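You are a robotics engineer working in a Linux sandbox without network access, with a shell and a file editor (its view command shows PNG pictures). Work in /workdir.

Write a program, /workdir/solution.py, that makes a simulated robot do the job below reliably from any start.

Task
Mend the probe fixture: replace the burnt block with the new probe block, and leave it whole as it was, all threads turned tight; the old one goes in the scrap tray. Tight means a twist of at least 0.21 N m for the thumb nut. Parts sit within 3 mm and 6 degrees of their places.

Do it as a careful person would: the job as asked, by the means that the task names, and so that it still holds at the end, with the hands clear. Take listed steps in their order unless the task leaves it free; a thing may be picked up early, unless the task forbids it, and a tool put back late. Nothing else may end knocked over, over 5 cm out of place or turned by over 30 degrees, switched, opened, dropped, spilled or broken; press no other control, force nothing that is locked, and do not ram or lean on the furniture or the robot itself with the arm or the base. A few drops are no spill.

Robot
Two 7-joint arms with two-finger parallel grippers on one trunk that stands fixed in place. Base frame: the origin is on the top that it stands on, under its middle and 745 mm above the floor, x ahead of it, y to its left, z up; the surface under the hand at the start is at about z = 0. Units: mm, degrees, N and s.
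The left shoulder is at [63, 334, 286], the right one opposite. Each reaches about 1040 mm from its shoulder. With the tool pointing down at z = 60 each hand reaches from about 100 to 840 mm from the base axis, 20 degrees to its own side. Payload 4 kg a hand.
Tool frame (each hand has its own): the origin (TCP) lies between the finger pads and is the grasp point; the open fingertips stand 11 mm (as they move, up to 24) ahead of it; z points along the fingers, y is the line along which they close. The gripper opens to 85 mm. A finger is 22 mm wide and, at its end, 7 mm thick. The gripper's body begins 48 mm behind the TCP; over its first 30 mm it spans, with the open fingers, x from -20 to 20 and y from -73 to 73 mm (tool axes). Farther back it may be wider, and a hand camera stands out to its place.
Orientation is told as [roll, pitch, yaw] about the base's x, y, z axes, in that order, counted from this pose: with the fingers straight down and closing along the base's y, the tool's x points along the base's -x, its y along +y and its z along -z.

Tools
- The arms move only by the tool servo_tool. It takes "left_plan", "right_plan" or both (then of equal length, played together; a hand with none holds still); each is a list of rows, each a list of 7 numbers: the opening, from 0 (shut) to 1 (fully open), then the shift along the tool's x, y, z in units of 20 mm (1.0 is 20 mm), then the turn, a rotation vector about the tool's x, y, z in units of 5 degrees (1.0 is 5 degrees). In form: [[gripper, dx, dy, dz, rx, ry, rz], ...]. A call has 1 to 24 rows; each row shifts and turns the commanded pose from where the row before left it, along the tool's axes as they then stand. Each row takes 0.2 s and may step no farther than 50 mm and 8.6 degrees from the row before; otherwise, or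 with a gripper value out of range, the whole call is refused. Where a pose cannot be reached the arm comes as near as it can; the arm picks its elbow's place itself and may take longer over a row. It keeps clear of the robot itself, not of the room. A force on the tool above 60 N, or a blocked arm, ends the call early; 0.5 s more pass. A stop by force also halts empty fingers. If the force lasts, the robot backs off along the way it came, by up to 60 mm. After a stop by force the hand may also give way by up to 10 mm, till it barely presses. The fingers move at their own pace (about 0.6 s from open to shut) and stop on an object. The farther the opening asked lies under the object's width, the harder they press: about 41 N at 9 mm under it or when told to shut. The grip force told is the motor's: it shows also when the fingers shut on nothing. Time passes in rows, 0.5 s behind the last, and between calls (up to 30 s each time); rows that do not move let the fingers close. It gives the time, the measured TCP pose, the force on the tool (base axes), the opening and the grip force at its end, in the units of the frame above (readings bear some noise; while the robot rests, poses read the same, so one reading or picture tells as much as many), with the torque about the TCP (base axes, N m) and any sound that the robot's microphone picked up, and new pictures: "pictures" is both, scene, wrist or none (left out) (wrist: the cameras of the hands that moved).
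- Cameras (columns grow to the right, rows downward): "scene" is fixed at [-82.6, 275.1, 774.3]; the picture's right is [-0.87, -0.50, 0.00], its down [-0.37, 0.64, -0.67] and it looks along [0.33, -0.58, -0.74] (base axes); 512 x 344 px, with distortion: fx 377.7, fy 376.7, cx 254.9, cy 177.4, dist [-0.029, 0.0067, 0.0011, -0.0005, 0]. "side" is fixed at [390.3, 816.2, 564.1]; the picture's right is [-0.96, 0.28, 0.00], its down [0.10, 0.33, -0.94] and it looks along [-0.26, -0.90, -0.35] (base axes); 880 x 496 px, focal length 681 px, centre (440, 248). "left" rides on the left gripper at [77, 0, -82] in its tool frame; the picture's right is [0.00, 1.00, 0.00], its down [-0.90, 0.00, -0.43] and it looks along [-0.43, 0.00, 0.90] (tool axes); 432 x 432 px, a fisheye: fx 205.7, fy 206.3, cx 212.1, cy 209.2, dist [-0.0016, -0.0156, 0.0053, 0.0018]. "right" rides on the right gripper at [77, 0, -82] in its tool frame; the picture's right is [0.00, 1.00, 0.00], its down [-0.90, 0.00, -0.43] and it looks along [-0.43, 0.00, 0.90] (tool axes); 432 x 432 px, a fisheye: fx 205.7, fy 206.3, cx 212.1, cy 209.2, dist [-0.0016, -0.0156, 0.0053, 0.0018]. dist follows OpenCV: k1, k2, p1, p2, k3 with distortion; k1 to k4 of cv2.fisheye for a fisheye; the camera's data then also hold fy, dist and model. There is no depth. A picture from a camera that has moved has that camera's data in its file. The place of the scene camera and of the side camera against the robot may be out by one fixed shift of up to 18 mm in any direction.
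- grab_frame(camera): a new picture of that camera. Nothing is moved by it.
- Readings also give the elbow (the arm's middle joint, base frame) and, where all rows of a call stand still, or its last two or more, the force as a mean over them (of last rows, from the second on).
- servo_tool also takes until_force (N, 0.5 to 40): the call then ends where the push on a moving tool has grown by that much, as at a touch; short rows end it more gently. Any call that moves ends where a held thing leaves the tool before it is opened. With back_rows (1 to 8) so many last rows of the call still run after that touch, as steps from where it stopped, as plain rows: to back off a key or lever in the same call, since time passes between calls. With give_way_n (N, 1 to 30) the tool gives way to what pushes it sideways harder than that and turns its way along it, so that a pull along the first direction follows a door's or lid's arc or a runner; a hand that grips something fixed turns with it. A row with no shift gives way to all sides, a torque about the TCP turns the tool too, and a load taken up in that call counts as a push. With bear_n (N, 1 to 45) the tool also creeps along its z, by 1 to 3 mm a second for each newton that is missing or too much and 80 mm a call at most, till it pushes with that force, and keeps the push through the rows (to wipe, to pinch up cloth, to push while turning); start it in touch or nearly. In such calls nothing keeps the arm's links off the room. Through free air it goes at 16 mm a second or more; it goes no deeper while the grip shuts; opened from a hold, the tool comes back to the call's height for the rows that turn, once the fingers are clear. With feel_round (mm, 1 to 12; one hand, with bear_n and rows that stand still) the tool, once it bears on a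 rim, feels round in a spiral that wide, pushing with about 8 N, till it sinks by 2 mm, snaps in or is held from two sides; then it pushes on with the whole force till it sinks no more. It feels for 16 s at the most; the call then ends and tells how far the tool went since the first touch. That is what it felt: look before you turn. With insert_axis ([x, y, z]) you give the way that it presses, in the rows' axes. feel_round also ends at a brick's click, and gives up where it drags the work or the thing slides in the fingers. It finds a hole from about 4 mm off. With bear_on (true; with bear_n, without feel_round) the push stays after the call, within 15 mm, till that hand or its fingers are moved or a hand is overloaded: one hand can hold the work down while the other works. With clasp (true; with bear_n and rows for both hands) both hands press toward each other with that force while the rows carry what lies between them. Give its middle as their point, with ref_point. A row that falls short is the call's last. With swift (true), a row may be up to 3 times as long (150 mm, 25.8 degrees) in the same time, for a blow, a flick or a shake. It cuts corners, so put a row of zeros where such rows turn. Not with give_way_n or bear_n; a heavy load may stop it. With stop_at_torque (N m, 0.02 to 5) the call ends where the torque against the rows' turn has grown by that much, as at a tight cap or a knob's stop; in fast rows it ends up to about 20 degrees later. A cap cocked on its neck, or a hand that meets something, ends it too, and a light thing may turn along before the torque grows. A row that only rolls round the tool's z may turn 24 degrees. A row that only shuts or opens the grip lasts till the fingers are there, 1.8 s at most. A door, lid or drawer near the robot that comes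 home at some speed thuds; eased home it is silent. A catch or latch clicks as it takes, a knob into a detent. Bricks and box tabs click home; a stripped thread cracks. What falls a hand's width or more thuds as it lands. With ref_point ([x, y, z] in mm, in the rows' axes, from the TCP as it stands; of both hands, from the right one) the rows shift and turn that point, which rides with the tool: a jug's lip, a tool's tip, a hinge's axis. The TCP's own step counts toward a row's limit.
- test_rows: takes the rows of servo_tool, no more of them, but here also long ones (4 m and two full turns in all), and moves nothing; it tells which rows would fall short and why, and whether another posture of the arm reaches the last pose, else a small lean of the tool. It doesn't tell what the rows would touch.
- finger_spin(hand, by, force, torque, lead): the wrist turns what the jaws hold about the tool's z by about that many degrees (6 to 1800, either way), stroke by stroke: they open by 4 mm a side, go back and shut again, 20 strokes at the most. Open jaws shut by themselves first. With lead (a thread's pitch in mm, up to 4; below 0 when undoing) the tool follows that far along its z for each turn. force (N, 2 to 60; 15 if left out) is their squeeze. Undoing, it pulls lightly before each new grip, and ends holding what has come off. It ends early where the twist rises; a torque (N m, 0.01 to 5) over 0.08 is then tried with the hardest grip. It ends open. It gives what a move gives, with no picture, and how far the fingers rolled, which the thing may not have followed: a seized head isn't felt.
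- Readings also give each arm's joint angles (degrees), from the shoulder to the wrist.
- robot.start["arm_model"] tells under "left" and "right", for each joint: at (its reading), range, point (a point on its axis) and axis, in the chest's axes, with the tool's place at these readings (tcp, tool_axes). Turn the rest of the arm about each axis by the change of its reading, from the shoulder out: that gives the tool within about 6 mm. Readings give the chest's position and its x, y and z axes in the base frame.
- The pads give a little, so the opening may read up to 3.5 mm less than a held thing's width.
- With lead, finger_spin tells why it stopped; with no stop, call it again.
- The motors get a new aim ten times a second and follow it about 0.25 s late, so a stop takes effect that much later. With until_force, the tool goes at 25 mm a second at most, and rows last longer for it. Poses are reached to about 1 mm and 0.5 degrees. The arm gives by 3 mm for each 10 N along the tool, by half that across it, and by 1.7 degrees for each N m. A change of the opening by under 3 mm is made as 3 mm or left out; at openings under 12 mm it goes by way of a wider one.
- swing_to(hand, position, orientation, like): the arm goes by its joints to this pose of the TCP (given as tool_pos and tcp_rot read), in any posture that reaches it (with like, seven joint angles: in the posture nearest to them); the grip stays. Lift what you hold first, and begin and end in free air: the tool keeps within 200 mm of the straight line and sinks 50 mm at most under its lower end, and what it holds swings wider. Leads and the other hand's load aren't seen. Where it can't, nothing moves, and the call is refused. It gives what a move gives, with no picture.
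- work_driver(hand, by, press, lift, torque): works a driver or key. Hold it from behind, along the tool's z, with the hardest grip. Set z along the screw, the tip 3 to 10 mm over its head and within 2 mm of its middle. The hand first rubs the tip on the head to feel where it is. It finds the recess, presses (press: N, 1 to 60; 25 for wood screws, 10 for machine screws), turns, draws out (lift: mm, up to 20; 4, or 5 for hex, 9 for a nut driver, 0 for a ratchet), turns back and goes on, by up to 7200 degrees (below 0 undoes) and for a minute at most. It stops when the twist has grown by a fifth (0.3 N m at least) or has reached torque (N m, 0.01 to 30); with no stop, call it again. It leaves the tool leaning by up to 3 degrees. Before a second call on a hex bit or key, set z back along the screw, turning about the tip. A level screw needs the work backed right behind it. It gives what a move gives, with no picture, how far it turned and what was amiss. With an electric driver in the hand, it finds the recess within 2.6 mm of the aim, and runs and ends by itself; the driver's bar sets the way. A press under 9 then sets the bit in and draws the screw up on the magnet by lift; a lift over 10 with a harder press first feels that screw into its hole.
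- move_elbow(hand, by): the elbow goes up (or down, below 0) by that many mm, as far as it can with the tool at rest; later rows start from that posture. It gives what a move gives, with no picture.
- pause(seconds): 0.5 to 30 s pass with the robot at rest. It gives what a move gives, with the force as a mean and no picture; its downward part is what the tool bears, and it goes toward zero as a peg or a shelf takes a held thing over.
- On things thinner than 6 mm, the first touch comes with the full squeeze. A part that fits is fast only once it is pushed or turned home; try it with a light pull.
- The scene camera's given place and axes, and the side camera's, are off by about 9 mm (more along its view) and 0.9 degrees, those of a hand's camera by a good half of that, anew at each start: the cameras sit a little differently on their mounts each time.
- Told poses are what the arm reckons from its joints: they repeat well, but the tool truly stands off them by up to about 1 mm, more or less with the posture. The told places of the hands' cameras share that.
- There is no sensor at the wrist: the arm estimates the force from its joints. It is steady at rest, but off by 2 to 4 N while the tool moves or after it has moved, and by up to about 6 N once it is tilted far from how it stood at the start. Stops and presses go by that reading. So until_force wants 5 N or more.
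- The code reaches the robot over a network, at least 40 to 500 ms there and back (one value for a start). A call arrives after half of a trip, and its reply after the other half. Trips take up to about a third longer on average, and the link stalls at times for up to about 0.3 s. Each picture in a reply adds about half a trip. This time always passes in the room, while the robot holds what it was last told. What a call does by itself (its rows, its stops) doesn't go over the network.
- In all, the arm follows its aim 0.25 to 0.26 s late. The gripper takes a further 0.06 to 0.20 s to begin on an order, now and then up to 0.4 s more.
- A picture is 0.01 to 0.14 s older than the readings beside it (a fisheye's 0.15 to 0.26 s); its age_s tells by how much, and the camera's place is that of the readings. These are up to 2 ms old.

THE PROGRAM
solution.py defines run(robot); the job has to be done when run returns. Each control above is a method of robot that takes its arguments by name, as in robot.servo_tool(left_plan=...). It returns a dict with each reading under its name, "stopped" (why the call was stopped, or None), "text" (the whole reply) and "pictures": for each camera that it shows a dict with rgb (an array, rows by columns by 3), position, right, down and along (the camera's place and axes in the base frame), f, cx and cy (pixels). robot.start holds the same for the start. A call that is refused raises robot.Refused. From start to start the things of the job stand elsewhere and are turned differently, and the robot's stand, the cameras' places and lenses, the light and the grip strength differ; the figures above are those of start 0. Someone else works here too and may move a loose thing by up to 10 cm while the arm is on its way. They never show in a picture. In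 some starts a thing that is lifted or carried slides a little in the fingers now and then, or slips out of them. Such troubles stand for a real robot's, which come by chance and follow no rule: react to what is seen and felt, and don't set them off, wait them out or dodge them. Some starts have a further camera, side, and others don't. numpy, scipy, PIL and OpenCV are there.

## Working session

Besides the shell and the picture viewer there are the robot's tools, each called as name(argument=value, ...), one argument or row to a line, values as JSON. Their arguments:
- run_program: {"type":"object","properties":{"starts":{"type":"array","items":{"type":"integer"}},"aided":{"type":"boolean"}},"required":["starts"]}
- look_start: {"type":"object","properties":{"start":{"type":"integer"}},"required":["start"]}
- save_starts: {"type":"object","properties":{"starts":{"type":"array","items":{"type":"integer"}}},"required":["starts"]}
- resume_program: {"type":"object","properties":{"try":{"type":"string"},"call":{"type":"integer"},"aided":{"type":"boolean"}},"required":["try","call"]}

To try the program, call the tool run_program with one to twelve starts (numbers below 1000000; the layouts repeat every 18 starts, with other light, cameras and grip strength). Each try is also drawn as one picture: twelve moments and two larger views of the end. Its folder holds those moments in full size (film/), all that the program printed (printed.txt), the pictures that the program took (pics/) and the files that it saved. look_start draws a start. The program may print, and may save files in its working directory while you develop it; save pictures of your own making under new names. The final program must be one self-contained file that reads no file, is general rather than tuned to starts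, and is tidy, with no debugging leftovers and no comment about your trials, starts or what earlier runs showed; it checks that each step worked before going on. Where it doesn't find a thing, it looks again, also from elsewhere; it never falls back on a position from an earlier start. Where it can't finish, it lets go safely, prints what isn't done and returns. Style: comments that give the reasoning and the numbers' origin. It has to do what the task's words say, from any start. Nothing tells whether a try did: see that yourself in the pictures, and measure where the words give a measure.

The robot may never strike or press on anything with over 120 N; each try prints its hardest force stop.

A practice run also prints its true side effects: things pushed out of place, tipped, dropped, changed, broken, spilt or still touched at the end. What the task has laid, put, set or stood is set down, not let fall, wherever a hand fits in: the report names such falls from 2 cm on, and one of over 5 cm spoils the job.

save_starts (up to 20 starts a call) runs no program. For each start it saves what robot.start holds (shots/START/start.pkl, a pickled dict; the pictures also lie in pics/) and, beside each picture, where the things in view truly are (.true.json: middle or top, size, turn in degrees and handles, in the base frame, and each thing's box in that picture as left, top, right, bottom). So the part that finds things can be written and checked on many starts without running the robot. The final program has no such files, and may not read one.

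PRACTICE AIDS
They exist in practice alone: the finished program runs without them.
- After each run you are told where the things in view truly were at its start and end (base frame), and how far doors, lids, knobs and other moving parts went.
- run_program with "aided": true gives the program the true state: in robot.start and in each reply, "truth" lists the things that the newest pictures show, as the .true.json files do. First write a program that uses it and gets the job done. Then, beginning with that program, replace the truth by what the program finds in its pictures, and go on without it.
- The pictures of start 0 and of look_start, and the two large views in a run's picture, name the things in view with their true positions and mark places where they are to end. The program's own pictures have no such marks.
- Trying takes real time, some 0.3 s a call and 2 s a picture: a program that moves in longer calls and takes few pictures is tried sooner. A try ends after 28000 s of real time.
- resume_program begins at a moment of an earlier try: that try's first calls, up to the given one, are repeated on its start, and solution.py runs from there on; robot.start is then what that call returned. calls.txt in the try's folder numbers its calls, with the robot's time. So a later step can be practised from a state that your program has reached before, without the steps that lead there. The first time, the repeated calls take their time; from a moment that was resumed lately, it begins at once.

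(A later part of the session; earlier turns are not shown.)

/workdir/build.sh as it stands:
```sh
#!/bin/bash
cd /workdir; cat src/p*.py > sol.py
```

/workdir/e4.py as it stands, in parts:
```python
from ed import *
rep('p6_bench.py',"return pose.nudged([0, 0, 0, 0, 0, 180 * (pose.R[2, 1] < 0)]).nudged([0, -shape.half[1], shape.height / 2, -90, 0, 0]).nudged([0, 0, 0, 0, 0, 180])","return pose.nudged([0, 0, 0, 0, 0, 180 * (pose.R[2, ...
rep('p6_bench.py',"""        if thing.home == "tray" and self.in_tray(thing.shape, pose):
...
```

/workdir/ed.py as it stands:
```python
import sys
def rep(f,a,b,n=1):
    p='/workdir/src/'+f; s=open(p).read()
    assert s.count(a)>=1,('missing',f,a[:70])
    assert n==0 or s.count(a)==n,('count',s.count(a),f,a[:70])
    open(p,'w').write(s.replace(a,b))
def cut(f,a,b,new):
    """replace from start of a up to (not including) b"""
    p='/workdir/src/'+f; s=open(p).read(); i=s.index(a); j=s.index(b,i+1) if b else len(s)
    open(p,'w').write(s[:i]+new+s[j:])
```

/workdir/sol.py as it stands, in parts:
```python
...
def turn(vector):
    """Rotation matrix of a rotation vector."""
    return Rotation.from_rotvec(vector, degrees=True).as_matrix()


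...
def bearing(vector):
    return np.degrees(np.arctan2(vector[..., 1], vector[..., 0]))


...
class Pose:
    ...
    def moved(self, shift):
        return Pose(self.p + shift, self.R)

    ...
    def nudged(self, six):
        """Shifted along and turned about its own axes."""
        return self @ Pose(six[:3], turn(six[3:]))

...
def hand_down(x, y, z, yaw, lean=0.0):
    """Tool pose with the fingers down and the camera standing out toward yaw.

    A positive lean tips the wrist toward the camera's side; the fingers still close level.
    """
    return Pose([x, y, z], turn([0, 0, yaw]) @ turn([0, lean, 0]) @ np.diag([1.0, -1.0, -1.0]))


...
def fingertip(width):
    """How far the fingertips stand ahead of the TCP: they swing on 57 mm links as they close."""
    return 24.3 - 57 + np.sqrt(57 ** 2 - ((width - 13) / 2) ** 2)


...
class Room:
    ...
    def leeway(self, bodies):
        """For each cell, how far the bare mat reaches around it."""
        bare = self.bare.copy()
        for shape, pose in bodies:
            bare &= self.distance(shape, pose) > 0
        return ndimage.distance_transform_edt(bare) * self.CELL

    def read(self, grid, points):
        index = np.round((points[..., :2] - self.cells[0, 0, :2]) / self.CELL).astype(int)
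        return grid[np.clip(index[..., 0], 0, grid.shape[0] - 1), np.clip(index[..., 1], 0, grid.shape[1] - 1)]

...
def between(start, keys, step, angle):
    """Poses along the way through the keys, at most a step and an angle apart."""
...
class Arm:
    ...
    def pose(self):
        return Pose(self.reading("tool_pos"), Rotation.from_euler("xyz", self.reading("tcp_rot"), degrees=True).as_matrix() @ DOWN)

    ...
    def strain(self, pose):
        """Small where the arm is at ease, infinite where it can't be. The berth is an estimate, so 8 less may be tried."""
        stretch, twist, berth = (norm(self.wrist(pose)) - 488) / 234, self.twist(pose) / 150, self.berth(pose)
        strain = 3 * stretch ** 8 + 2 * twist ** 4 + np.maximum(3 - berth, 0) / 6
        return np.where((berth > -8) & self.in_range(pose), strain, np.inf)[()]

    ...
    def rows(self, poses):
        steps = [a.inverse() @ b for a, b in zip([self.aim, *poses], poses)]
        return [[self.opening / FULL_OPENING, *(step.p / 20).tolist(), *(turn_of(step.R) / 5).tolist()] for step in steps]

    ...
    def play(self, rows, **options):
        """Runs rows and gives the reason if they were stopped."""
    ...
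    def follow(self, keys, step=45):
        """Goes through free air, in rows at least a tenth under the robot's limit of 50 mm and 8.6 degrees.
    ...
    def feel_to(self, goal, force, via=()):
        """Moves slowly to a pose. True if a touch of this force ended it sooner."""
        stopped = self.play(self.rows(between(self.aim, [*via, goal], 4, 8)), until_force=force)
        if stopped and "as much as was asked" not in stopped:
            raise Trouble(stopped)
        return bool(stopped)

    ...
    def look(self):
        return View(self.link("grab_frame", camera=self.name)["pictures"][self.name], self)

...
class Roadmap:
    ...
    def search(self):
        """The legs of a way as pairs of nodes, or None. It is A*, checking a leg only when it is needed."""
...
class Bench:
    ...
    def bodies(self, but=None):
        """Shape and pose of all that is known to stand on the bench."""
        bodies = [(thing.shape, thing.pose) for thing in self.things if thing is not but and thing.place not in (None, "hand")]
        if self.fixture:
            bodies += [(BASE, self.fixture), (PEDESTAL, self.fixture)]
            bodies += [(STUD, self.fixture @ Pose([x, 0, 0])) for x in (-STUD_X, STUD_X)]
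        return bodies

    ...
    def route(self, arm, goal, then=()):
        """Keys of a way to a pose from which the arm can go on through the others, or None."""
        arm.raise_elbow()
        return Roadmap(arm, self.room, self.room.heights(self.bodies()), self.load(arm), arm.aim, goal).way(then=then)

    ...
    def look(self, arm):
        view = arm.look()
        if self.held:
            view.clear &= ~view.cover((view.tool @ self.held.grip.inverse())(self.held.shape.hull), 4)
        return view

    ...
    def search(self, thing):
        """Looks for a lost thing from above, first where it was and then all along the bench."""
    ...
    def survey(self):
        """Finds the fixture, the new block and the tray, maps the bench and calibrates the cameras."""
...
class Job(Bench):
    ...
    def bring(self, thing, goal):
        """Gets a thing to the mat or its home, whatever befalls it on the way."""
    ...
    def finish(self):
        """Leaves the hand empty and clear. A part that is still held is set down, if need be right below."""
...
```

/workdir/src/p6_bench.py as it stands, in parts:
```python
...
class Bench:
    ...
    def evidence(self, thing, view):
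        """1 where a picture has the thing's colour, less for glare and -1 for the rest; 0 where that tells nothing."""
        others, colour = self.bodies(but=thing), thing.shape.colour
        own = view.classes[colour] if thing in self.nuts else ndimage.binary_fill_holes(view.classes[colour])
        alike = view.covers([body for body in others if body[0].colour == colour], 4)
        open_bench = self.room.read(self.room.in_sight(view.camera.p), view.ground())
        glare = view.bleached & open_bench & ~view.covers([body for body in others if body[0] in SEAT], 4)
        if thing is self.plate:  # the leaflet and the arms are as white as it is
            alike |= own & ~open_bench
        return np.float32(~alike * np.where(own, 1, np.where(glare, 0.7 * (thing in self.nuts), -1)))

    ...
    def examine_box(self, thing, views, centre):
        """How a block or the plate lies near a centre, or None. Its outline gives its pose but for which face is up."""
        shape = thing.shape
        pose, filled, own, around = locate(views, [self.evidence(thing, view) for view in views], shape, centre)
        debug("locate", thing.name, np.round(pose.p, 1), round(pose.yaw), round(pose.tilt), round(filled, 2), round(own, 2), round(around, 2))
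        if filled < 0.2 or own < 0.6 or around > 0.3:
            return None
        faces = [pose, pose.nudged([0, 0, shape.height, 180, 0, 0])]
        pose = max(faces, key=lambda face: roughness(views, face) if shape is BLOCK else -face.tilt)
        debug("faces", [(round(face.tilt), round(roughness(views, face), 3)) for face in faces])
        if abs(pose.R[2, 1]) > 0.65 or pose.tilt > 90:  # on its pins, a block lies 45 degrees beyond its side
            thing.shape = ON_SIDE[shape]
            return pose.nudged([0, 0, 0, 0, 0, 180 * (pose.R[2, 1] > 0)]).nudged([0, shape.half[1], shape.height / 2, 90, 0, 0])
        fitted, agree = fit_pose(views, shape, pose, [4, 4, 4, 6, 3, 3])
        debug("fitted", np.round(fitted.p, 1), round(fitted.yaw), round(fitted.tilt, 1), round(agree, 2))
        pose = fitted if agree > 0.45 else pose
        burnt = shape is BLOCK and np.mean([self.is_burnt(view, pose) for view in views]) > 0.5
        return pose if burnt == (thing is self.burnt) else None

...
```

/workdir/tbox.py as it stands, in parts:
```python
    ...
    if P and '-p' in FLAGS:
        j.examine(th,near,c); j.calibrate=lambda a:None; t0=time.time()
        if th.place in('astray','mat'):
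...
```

```bash
cd /workdir && python - <<'E'
from ed import *
rep('p6_bench.py','''but for which face is up."""
        shape = thing.shape
''','''but for which face is up."""
        shape = thing.upright
''')
E
./build.sh; sed -i 's/        j.examine(th,near,c);/        th.shape=th.upright; j.examine(th,near,c);/' tbox.py; time python tbox.py -p 025_start0 025_start4 025_start8 025_start9 2>&1 | sed 's/np.float64//g; s/np.float32//g; s/array//g' | tail -30
```

```text
25 0 194 3 [ 10.  11. 116. 168. 496. 497.] true 135 BLOCK_SIDE (([-0.5, -1.1, -3.5]), 0, 48) | 42 0.88 0.99 0.0 [(42, (0.017)), (138, (0.035))] 1s
      astray ('left', ([15.,  0., 53.]), 0, 'aside') 1s 
25 4 151 3 [ 13. 277.] true 16 BLOCK (([ 0. , -1.1, -1.3]), 0, 15) | 8 1.02 0.99 0.1 [(8, (0.091)), (172, (0.035))] 0.99 1s
      astray ('right', ([ 0.,  0., 25.]), 0, 'direct') 1s 
25 4 195 3 [  5.   6. 282. 283.] true 0 BLOCK (([ 0.3, -0.6, -1.4]), 0, 0) | 5 0.98 0.99 0.0 [(5, (0.108)), (175, (0.035))] 1.0 1s
      astray ('right', ([-15.,   0.,  25.]), 0, 'direct') 1s 
25 4 240 3 [  7.   8. 282.] true 12 BLOCK (([ 0.9, -1.4, -1.1]), 0, 11) | 8 0.96 0.98 0.11 [(8, (0.114)), (172, (0.035))] 0.98 1s
      astray ('right', ([ 0.,  0., 25.]), 0, 'direct') 1s 
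25 4 285 3 [  6.  80.  81. 308.] true 135 BLOCK_SIDE (([ 0.9, -0.5, -3. ]), 0, 51) | 39 0.88 1.0 0.01 [(39, (0.015)), (141, (0.035))] 1s
      astray ('right', ([ 3.,  0., 53.]), 10, 'aside') 1s 
25 8 154 3 [  9.  95.  97. 227.] true 90 BLOCK_SIDE (([-0.6,  2.8, -0.4]), 0, 1) | 91 0.37 0.91 0.08 [(91, (0.081)), (89, (0.032))] 1s
      astray ('right', ([ 0.,  0., 53.]), 0, 'aside') 0s 
25 9 157 3 [  4.   5. 139. 425. 426.] true 16 BLOCK (([-0.5,  0.4, -1. ]), 1, 16) | 16 0.97 0.99 0.0 [(16, (0.074)), (164, (0.035))] 1.0 1s
      astray ('right', ([ 0.,  0., 25.]), 0, 'direct') 1s 
25 9 209 3 [  1. 195.] true 0 BLOCK (([-0.1,  0.7, -0.7]), 0, 0) | 1 1.0 0.99 0.0 [(1, (0.078)), (179, (0.035))] 1.0 1s
      mat ('right', ([ 0.,  0., 25.]), 0, 'direct') 0s 
25 9 236 3 [  2.  83.  85. 283.] true 6 BLOCK (([-0.5,  0.4, -1.9]), 0, 6) | 20 1.0 0.99 0.01 [(20, (0.065)), (160, (0.035))] 0.99 1s
      astray ('right', ([ 0.,  0., 27.]), 0, 'direct') 1s 
25 9 281 3 [ 11.  12. 295. 296.] true 14 BLOCK (([-0.5,  1.1, -1.2]), 0, 13) | 12 0.95 0.99 0.06 [(12, (0.067)), (168, (0.035))] 0.97 1s
      astray ('right', ([ 3.,  0., 26.]), 10, 'direct') 1s 
25 9 377 3 [  9.  10. 113. 114. 325.] true 90 BLOCK_SIDE (([0.1, 1.7, 1.9]), -1, 2) | 89 0.66 0.99 0.08 [(89, (0.055)), (91, (0.036))] 1s
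      astray None 0s False
real	0m45.492s
user	1m4.795s
sys	0m2.310s
```

```bash
cd /workdir && cat > exp3.py <<'E'
import sys; sys.path.insert(0,'/workdir')
import numpy as np
def body(spy):
    import sol
    from sol import Trouble,UP,flat,hand_down,fingertip,between,bearing,norm
    j=sol.Job(spy); j.survey(); j.bring(j.nuts[0],'mat'); arm=j.active
    for th,x,lean,force in ((j.nuts[0],0,0,6),(j.nuts[0],0,-25,6),(j.nuts[0],0,25,10),(j.fresh,50,0,6),(j.fresh,-50,-25,6),(j.fresh,50,25,10)):
        pt=th.pose([x,0,th.shape.height]); lee=j.room.leeway(j.bodies(but=th)); opts=[]
        for yaw in range(0,360,30) if th.shape.disc else (90,270):
            way=sol.turn([0,0,th.pose.yaw+yaw])[:,0]
            for a in j.arms:
                P=hand_down(*pt,bearing(way)+180*(lean<0),lean).nudged([0,0,-fingertip(0),0,0,0]).moved(11*abs(np.sin(np.radians(lean)))*UP)
                opts.append((a.strain(P)+(a is not j.active)*3-j.room.read(lee,pt+30*way)/10,a,P,way))
        for c,arm,P,way in sorted(opts,key=sol.first):
            if c==np.inf: break
            j.use(arm); arm.opening=0; keys=j.route(arm,P.moved(30*UP),then=[P,P.moved(30*way)])
            if keys:
                arm.follow(keys); arm.look(); t=arm.feel_to(P.moved(-5*UP),6)
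                r=arm.play(arm.rows(between(arm.aim,[arm.aim.moved(30*way)],5,5)),bear_n=force); arm.aim=arm.pose
                arm.follow([arm.aim.moved(30*UP)]); old=th.pose; v=arm.look(); j.search(th)
                print(th.name,lean,force,t,r,np.round(th.pose([x,0,0])-old([x,0,0])),np.round(30*way)); break
    j.finish()
E
cat > solution.py <<'E'
import sys; sys.path.insert(0,'/workdir'); import spy, exp3
def run(robot): spy.dev(robot,body=exp3.body)
E
```

```text
(no output)
```

run_program(
  starts=[2,4],
  aided=true,
)

```text
start 2: the program ran to its end; ended at 313 s after 185 calls; force stops 0; side effects: none; picture: runs/026_start2/film.png
truly, at the start (base frame, mm): probe block middle [154.0, 152.0, 15.0], turned -4.0 degrees; guide plate middle [177.0, -165.0, 45.0], turned -90.0 degrees; thumb nut middle [177.0, -103.0, 58.0], turned -90.0 degrees; thumb nut middle [177.0, -227.0, 58.0], turned -90.0 degrees; burnt block middle [177.0, -165.0, 39.0], turned -90.0 degrees; scrap tray top [226.0, -447.0, 4.0], turned -59.0 degrees; leaflet middle [470.0, -124.0, 133.0], turned -94.0 degrees; small pin carton middle [537.0, -665.0, 50.0], turned -89.0 degrees; scrap tray middle [226.0, -447.0, 20.0], turned -59.0 degrees; small probe carton middle [547.0, 255.0, 50.0], turned -86.0 degrees
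truly, at the end (base frame, mm): probe block middle [152.0, 152.0, 15.0], turned -14.0 degrees; guide plate middle [177.0, -165.0, 45.0], turned -90.0 degrees; thumb nut middle [177.0, -103.0, 58.0], turned -90.0 degrees; thumb nut middle [298.0, -170.0, 8.0], turned -108.0 degrees; burnt block middle [177.0, -165.0, 39.0], turned -90.0 degrees; scrap tray top [226.0, -447.0, 4.0], turned -59.0 degrees
thumb nut 0 6 True None [ 10. -18.   0.] [ 15. -26.   0.]
thumb nut -25 6 True None [-1. -0.  0.] [ 0. 30.  0.]
thumb nut 25 10 True the arm fell short [-0. -0.  0.] [ -0. -30.   0.]
probe block 0 6 True None [ 3. 27.  0.] [ 2. 30.  0.]
probe block -25 6 True None [ -4. -23.   0.] [ -6. -29.   0.]
Traceback (most recent call last):
  File "/workdir/spy.py", line 53, in dev
    try: (body or sol.run)(spy)
         ~~~~~~~~~~~~~~~~~^^^^^
  File "/workdir/exp3.py", line 18, in body
    arm.follow(keys); arm.look(); t=arm.feel_to(P.moved(-5*UP),6)
    ~~~~~~~~~~^^^^^^
  File "/workdir/sol.py", line 807, in follow
    raise Trouble(stopped)
sol.Trouble: the arm fell short

sim 312.9 real 201 injected 0

start 4: the program ran to its end; ended at 306 s after 181 calls; force stops 0; side effects: none; picture: runs/026_start4/film.png
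truly, at the start (base frame, mm): probe block middle [250.0, 361.0, 15.0], turned -3.0 degrees; guide plate middle [177.0, 135.0, 45.0], turned -90.0 degrees; thumb nut middle [177.0, 197.0, 58.0], turned -90.0 degrees; thumb nut middle [177.0, 73.0, 58.0], turned -90.0 degrees; burnt block middle [177.0, 135.0, 39.0], turned -90.0 degrees; scrap tray top [118.0, -132.0, 4.0], turned -93.0 degrees; leaflet middle [467.0, 78.0, 133.0], turned -102.0 degrees; small probe carton middle [547.0, 555.0, 50.0], turned -86.0 degrees; scrap tray middle [118.0, -132.0, 20.0], turned -93.0 degrees
truly, at the end (base frame, mm): probe block middle [249.0, 368.0, 15.0], turned 1.0 degrees; guide plate middle [177.0, 135.0, 45.0], turned -90.0 degrees; thumb nut middle [177.0, 197.0, 58.0], turned -90.0 degrees; thumb nut middle [301.0, 160.0, 8.0], turned -165.0 degrees; burnt block middle [177.0, 135.0, 39.0], turned -90.0 degrees; scrap tray top [118.0, -132.0, 4.0], turned -93.0 degrees; leaflet middle [467.0, 78.0, 133.0], turned -102.0 degrees
thumb nut 0 6 True None [14. 22.  0.] [15. 26.  0.]
thumb nut -25 6 True the arm fell short [ 1. -0.  0.] [ -0. -30.   0.]
thumb nut 25 10 True the arm fell short [-1. -1.  0.] [ 0. 30.  0.]
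probe block -25 6 True None [  0. -22.   0.] [ -2. -30.   0.]
probe block 25 10 True None [-2. 26.  0.] [-0. 30.  0.]

sim 305.6 real 187 injected 0
```

```bash
cd /workdir && ls && wc -l src/*.py && cat build.sh
```

```text
__pycache__
build.sh
cl.sh
crop.py
data.py
dev_solution.py
devlib.py
drawmap.py
e1.py
e2.py
e3.py
e4.py
ed.py
ev.sh
exp1.py
exp2.py
exp3.py
falls.py
gstat.py
kin.py
lg.sh
mock.py
mont.py
nutdata.py
pics
replay.py
runs
shots
show.py
sol.py
solution.py
spy.py
src
src_bak_025
start0
swiv.py
t1.py
t2.py
t3.py
t4.py
t5.py
t6.py
t7.py
t8.py
tabl.py
tbox.py
tf.sh
tfit.py
tmount.py
tn.py
tnut.py
tv.py
   135 src/p1_geom.py
   155 src/p2_shapes.py
   266 src/p3_vision.py
    98 src/p4_room.py
   290 src/p5_arm.py
   358 src/p6_bench.py
   593 src/p7_job.py
  1895 total
#!/bin/bash
cd /workdir; cat src/p*.py > sol.py
```

```bash
cd /workdir && cat src/p1_geom.py src/p2_shapes.py
```

```text
"""Mends the probe fixture.

Both thumb nuts and the guide plate are taken off and laid on the mat, the burnt block goes into
the scrap tray, and the new block, the plate and the nuts go on in that order, the nuts turned
tight. One arm works at a time. Every part is measured from close by before it is gripped and again
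in the fingers before it is put down; one that has been moved or has slipped out is looked for.
"""

import collections
import contextlib
import functools
import itertools
import operator
import re

import cv2
import numpy as np
from scipy import ndimage
from scipy.sparse import csgraph
from scipy.spatial.transform import Rotation

# ---------------------------------------------------------------------------------------------
# Geometry. Millimetres and degrees, in the robot's base frame unless said otherwise.

DOWN = np.diag([-1.0, 1.0, -1.0])  # the tool's axes at roll = pitch = yaw = 0
UP = np.array([0.0, 0.0, 1.0])
first = operator.itemgetter(0)
debug = lambda *a: None


def turn(vector):
    """Rotation matrix of a rotation vector."""
    return Rotation.from_rotvec(vector, degrees=True).as_matrix()


def turn_of(matrix):
    return Rotation.from_matrix(matrix).as_rotvec(degrees=True)


def wrap(angle, period=360.0):
    return (angle + period / 2) % period - period / 2


def bearing(vector):
    return np.degrees(np.arctan2(vector[..., 1], vector[..., 0]))


def norm(vectors):
    return np.linalg.norm(vectors, axis=-1)


class Pose:
    """A frame: p is its origin and the columns of R are its axes. Both may be stacks of many."""

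    def __init__(self, p=(0, 0, 0), R=np.eye(3)):
        self.p, self.R = np.array(p, float), np.array(R, float)

    def __matmul__(self, other):
        return Pose(self.p + self.R @ other.p, self.R @ other.R)

    def __call__(self, points):
        return np.asarray(points, float) @ self.R.swapaxes(-1, -2) + (self.p if self.p.ndim == 1 else self.p[:, None])

    @staticmethod
    def stack(poses):
        return Pose([pose.p for pose in poses], [pose.R for pose in poses])

    def inverse(self):
        return Pose(-self.R.T @ self.p, self.R.T)

    def moved(self, shift):
        return Pose(self.p + shift, self.R)

    def at_height(self, z):
        return Pose([self.p[0], self.p[1], z], self.R)

    def spun(self, angle):
        """Turned about the vertical through its origin."""
        return Pose(self.p, turn([0, 0, angle]) @ self.R)

    def nudged(self, six):
        """Shifted along and turned about its own axes."""
        return self @ Pose(six[:3], turn(six[3:]))

    def toward(self, other, share):
        shift, rotation = (np.multiply.outer(share, way) for way in (other.p - self.p, turn_of(self.R.T @ other.R)))
        return Pose(self.p + shift, self.R @ turn(rotation))

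    def gap(self, other):
        """Distance and angle to another pose."""
        return float(norm(other.p - self.p)), float(norm(turn_of(self.R.T @ other.R)))

    @property
    def yaw(self):
        """Heading of the x axis. A tool points down; there it is read off the y axis, so that it holds in a lean too."""
        return np.where(self.R[..., 2, 2] < -0.3, wrap(bearing(self.R[..., 1]) + 90), bearing(self.R[..., 0]))[()]

    @property
    def tilt(self):
        return float(np.degrees(np.arccos(np.clip(self.R[2, 2], -1, 1))))


def flat(x, y, z, yaw):
    return Pose([x, y, z], turn([0, 0, yaw]))


def hand_down(x, y, z, yaw, lean=0.0):
    """Tool pose with the fingers down and the camera standing out toward yaw.

    A positive lean tips the wrist toward the camera's side; the fingers still close level.
    """
    return Pose([x, y, z], turn([0, 0, yaw]) @ turn([0, lean, 0]) @ np.diag([1.0, -1.0, -1.0]))


def box_points(low, high, step):
    """Points on the faces of a box, at most a step apart."""
    axes = [np.linspace(a, b, int(np.ceil(abs(b - a) / step)) + 1) for a, b in zip(low, high)]
    grid = np.stack(np.meshgrid(*axes, indexing="ij"), -1).reshape(-1, 3)
    return grid[((grid == low) | (grid == high)).any(1)]


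def robust_fit(residuals, spread, scale, start=0.0):
    """Parameters that make the residuals small; each is held to zero by its prior spread.

    Residuals well over scale count little (Cauchy weights), so a few false edges do no harm.
    """
    spread = np.asarray(spread, float)
    x, free = np.zeros(len(spread)) + start, np.flatnonzero(spread)
    for _ in range(6):
        r = residuals(x)
        J = np.column_stack([(residuals(x + 0.01 * np.eye(len(x))[i]) - r) / 0.01 for i in free])
        w = 1 / (scale ** 2 + r ** 2)
        prior = spread[free] ** -2.0
        x[free] -= np.linalg.solve(J.T @ (w[:, None] * J) + np.diag(prior), J.T @ (w * r) + prior * x[free])
    return x


# ---------------------------------------------------------------------------------------------
# The parts and the hand. Sizes and heights are those of the fixture's parts as measured.

STUD_X = 62.0      # the two studs stand this far from the fixture's middle
STUD_TOP = 63.0    # their tips, which are narrower than the thread below
NUT_PITCH = 1.25
NUT_TRAVEL = 2200  # degrees from tight to free
TRAY_FLOOR = 4.0
TRAY_WALL = 6.0


class Shape:
    """An upright box or disc with its origin in the middle of its underside.

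    colour names its pixel class. Each of its contrasts weighs red, green and blue so that the shape is
    brighter than something it may be seen against. reach is its height with what sticks out of its top.
    """

    def __init__(self, size, colour=None, contrasts=(), reach=None, disc=False, holes=()):
        self.size, self.colour, self.contrasts, self.disc = np.array(size, float), colour, contrasts, disc
        self.height, self.reach = size[2], reach or size[2]
        self.half = self.size[:2] / 2
        self.hull = box_points([*-self.half, 0], [*self.half, self.reach], 12)
        self.symmetry = range(0, 360, 30 if disc else 180)  # turns that leave it as it was
        self.halo = 1.0 if disc else 0.1  # pixels by which its edges may be off; a nut's chamfer is bright or dark
        # Points on the edges of the top, and the normals that point off it. The sides are too
        # dark to be told from the mat.
        rim = self.circle(0, self.half[0], 28) if disc else self.rectangle(*self.half)
        edges = rim + [(point, -out) for x in holes for point, out in self.circle(x, 4.3, 14)]
        self.points = np.array([point for point, _ in edges]) + self.height * UP
        self.points[len(rim):, 2] = self.reach if disc else self.height
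        self.normals = np.array([out for _, out in edges])
        # A box's long sides fit also when it is shifted along them, and a nut's rim also when it
        # is upside down. So the ends and the hole are judged apart.
        self.telling = np.arange(len(edges)) >= len(rim) if disc else np.abs(self.normals[:, 0]) > 0.5
        self.inner = (self.points - 2.5 * self.normals)[:len(rim):2]  # just inside the rim
        self.skin, self.facing = self.faces(self.size)

    @staticmethod
    def faces(size):
        """Points all over a box, and their normals, as long as the share of its top that each stands for."""
        counts, points, normals = np.ceil(size / [15, 5, 4]).astype(int), [], []
        for axis, way in itertools.product(range(3), (-1, 1)):
            spans = [[way / 2] if i == axis else (np.arange(count) + 0.5) / count - 0.5 for i, count in enumerate(counts)]
            face = np.array(list(itertools.product(*spans)))
            points += list((face + UP / 2) * size)
            normals += [np.eye(3)[axis] * way * size[2] / size[axis] / len(face)] * len(face)
        return np.array(points), np.array(normals)

    @staticmethod
    def circle(x, radius, count):
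        outs = [np.array([np.cos(a), np.sin(a), 0]) for a in np.arange(count) * 2 * np.pi / count]
        return [(radius * out + [x, 0, 0], out) for out in outs]

    @staticmethod
    def rectangle(a, b):
        along = [np.linspace(3 - h, h - 3, int(h / 2.5)) for h in (a, b)]
        return ([(np.array([x, s * b, 0]), np.array([0.0, s, 0])) for s in (-1, 1) for x in along[0]]
                + [(np.array([s * a, y, 0]), np.array([s, 0.0, 0])) for s in (-1, 1) for y in along[1]])

    def outside(self, points):
        """How far points of its own frame lie outside its footprint; below zero they are inside."""
        if self.disc:
            return norm(points[..., :2]) - self.half[0]
        d = np.abs(points[..., :2]) - self.half
        return norm(np.maximum(d, 0)) + np.minimum(d.max(-1), 0)


BASE = Shape((200, 100, 12), "blue", [(-0.4, -0.4, 1.2)])
BLOCK = Shape((150, 40, 16), "cream", [(1, -0.2, -0.2)], reach=30, holes=(-STUD_X, STUD_X))
PLATE = Shape((150, 48, 10), "white", [(1, -0.2, -0.2)], holes=(-STUD_X, STUD_X))
BLOCK_SIDE = Shape((150, 16, 40), BLOCK.colour)  # lying on its side, with the pins toward y
PLATE_SIDE = Shape((150, 10, 48), PLATE.colour)
NUT = Shape((30, 30, 16), "yellow", [(1, 0, -1.05), (1.2, -0.5, -0.3)], disc=True, holes=(0,))  # dull, or in glare
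# A nut has a collar under its head. Upside down the head lies lower, and the collar lifts the hole.
NUT_OVER = Shape((30, 30, 10.5), NUT.colour, NUT.contrasts, reach=16, disc=True, holes=(0,))
NUT_RIM = Shape((10.5, 29, 29), NUT.colour)  # its head as it stands on a flat, with the collar toward x
# Its skin has a point for each 30 mm2, or 1/23 of its top: the sides of head and collar, and their faces.
NUT_OVER.skin, NUT_OVER.facing = np.swapaxes([(point + z * UP, (up * UP if up else out) / 23) for radius, z, count, up in (
    (15, 2.6, 16, 0), (15, 7.9, 16, 0), (8, 13.2, 8, 0), (12.5, 0, 14, -1), (7, 0, 8, -1), (12, 10.5, 16, 1), (6.3, 16, 6, 1))
    for point, out in Shape.circle(0, radius, count)], 0, 1)
TRAY = Shape((200, 120, 40), "yellow", [(1.2, -0.5, -0.5)])
PEDESTAL = Shape((144, 27, 24))  # it stands on the base and bears the block
STUD = Shape((9, 9, STUD_TOP), disc=True)
NUTS = (NUT, NUT_OVER, NUT_RIM)
ON_SIDE = {BLOCK: BLOCK_SIDE, PLATE: PLATE_SIDE}
ON_EDGE = (BLOCK_SIDE, PLATE_SIDE, NUT_RIM)
SEAT = {BLOCK: 24.0, PLATE: 40.0, **dict.fromkeys(NUTS, 50.0)}  # the height of each part's underside on the fixture


def headroom(points, bodies, margin=1.5):
    """How high the points are over those (shape, pose) bodies that they are above or next to."""
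    least = np.inf
    for shape, pose in bodies:
        local = pose.inverse()(points)
        d = shape.outside(local)
        over = (d < margin) & (d > (-TRAY_WALL - margin if shape is TRAY else -np.inf))
        least = min(least, local[over, 2].min(initial=np.inf) - shape.reach)
    return least


def fingertip(width):
    """How far the fingertips stand ahead of the TCP: they swing on 57 mm links as they close."""
    return 24.3 - 57 + np.sqrt(57 ** 2 - ((width - 13) / 2) ** 2)


def hand_boxes(width):
    """The hand in tool axes as boxes (low corner, high corner), with the fingers this far apart."""
    y, tip = width / 2, fingertip(width)
    boxes = [([-20, -25, -78], [20, 25, -54]),       # palm
             ([-42, -55, -160], [42, 55, -72]),      # gripper body
             ([-75, -20, -115], [-42, 20, -70]),     # box on the far side
             ([42, -22, -140], [95, 22, -66]),       # hand camera
             ([42, -48, -185], [88, 48, -135]),      # the arm's own camera
             ([-50, -50, -260], [50, 50, -160]),     # wrist tube
             ([-70, -70, -370], [70, 70, -260])]     # wrist joint
    for low, high in (([-11, y, tip - 38], [11, y + 8, tip]),               # pad
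                      ([-16, y, -48], [16, y + 26, tip - 38]),              # links
                      ([-20, 25, -78], [20, 62 + y / 4, -48])):             # knuckle
        boxes += [(low, high), ([low[0], -high[1], low[2]], [high[0], -low[1], high[2]])]
    return boxes


@functools.cache
def hand_points(width):
    """Points on the hand; on the fingers they are so close that no stud passes between them."""
    return np.vstack([box_points(low, high, 8 if high[2] > 0 else 12 if high[2] > -100 else 30)
                      for low, high in hand_boxes(width)])


def load_of(shape, grip):
    """Points on the hand and on what it holds, in tool axes."""
    return [hand_points(shape.size[1]), grip.inverse()(shape.hull)]


class Thing:
    """A part or the tray, with its pose and its place.

    The place is "fixture", "tray" or "mat" for a thing that lies there as it should, "stud" for a
    nut that is on its thread but not tight, "astray" for a part that has fallen onto something or
    stands on edge, "hand" while it is held and None while it is lost.
    """

    def __init__(self, name, shape, home=None):
        self.name, self.home = name, home
        self.shape = self.upright = shape  # after a fall it may lie as another shape
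        self.pose = self.place = None
        self.stud = 0.0       # a nut's place along the fixture
        self.grip = None      # while it is held: the tool's pose in the thing's frame
        self.direct = False   # whether that grip serves to take it home
        self.stops = []       # where it was picked up without getting home from there
        self.decoys = []      # where it seemed to be, but no hand could get at it
        self.unfit = set()    # arms that turned out to have no room to work on it
```

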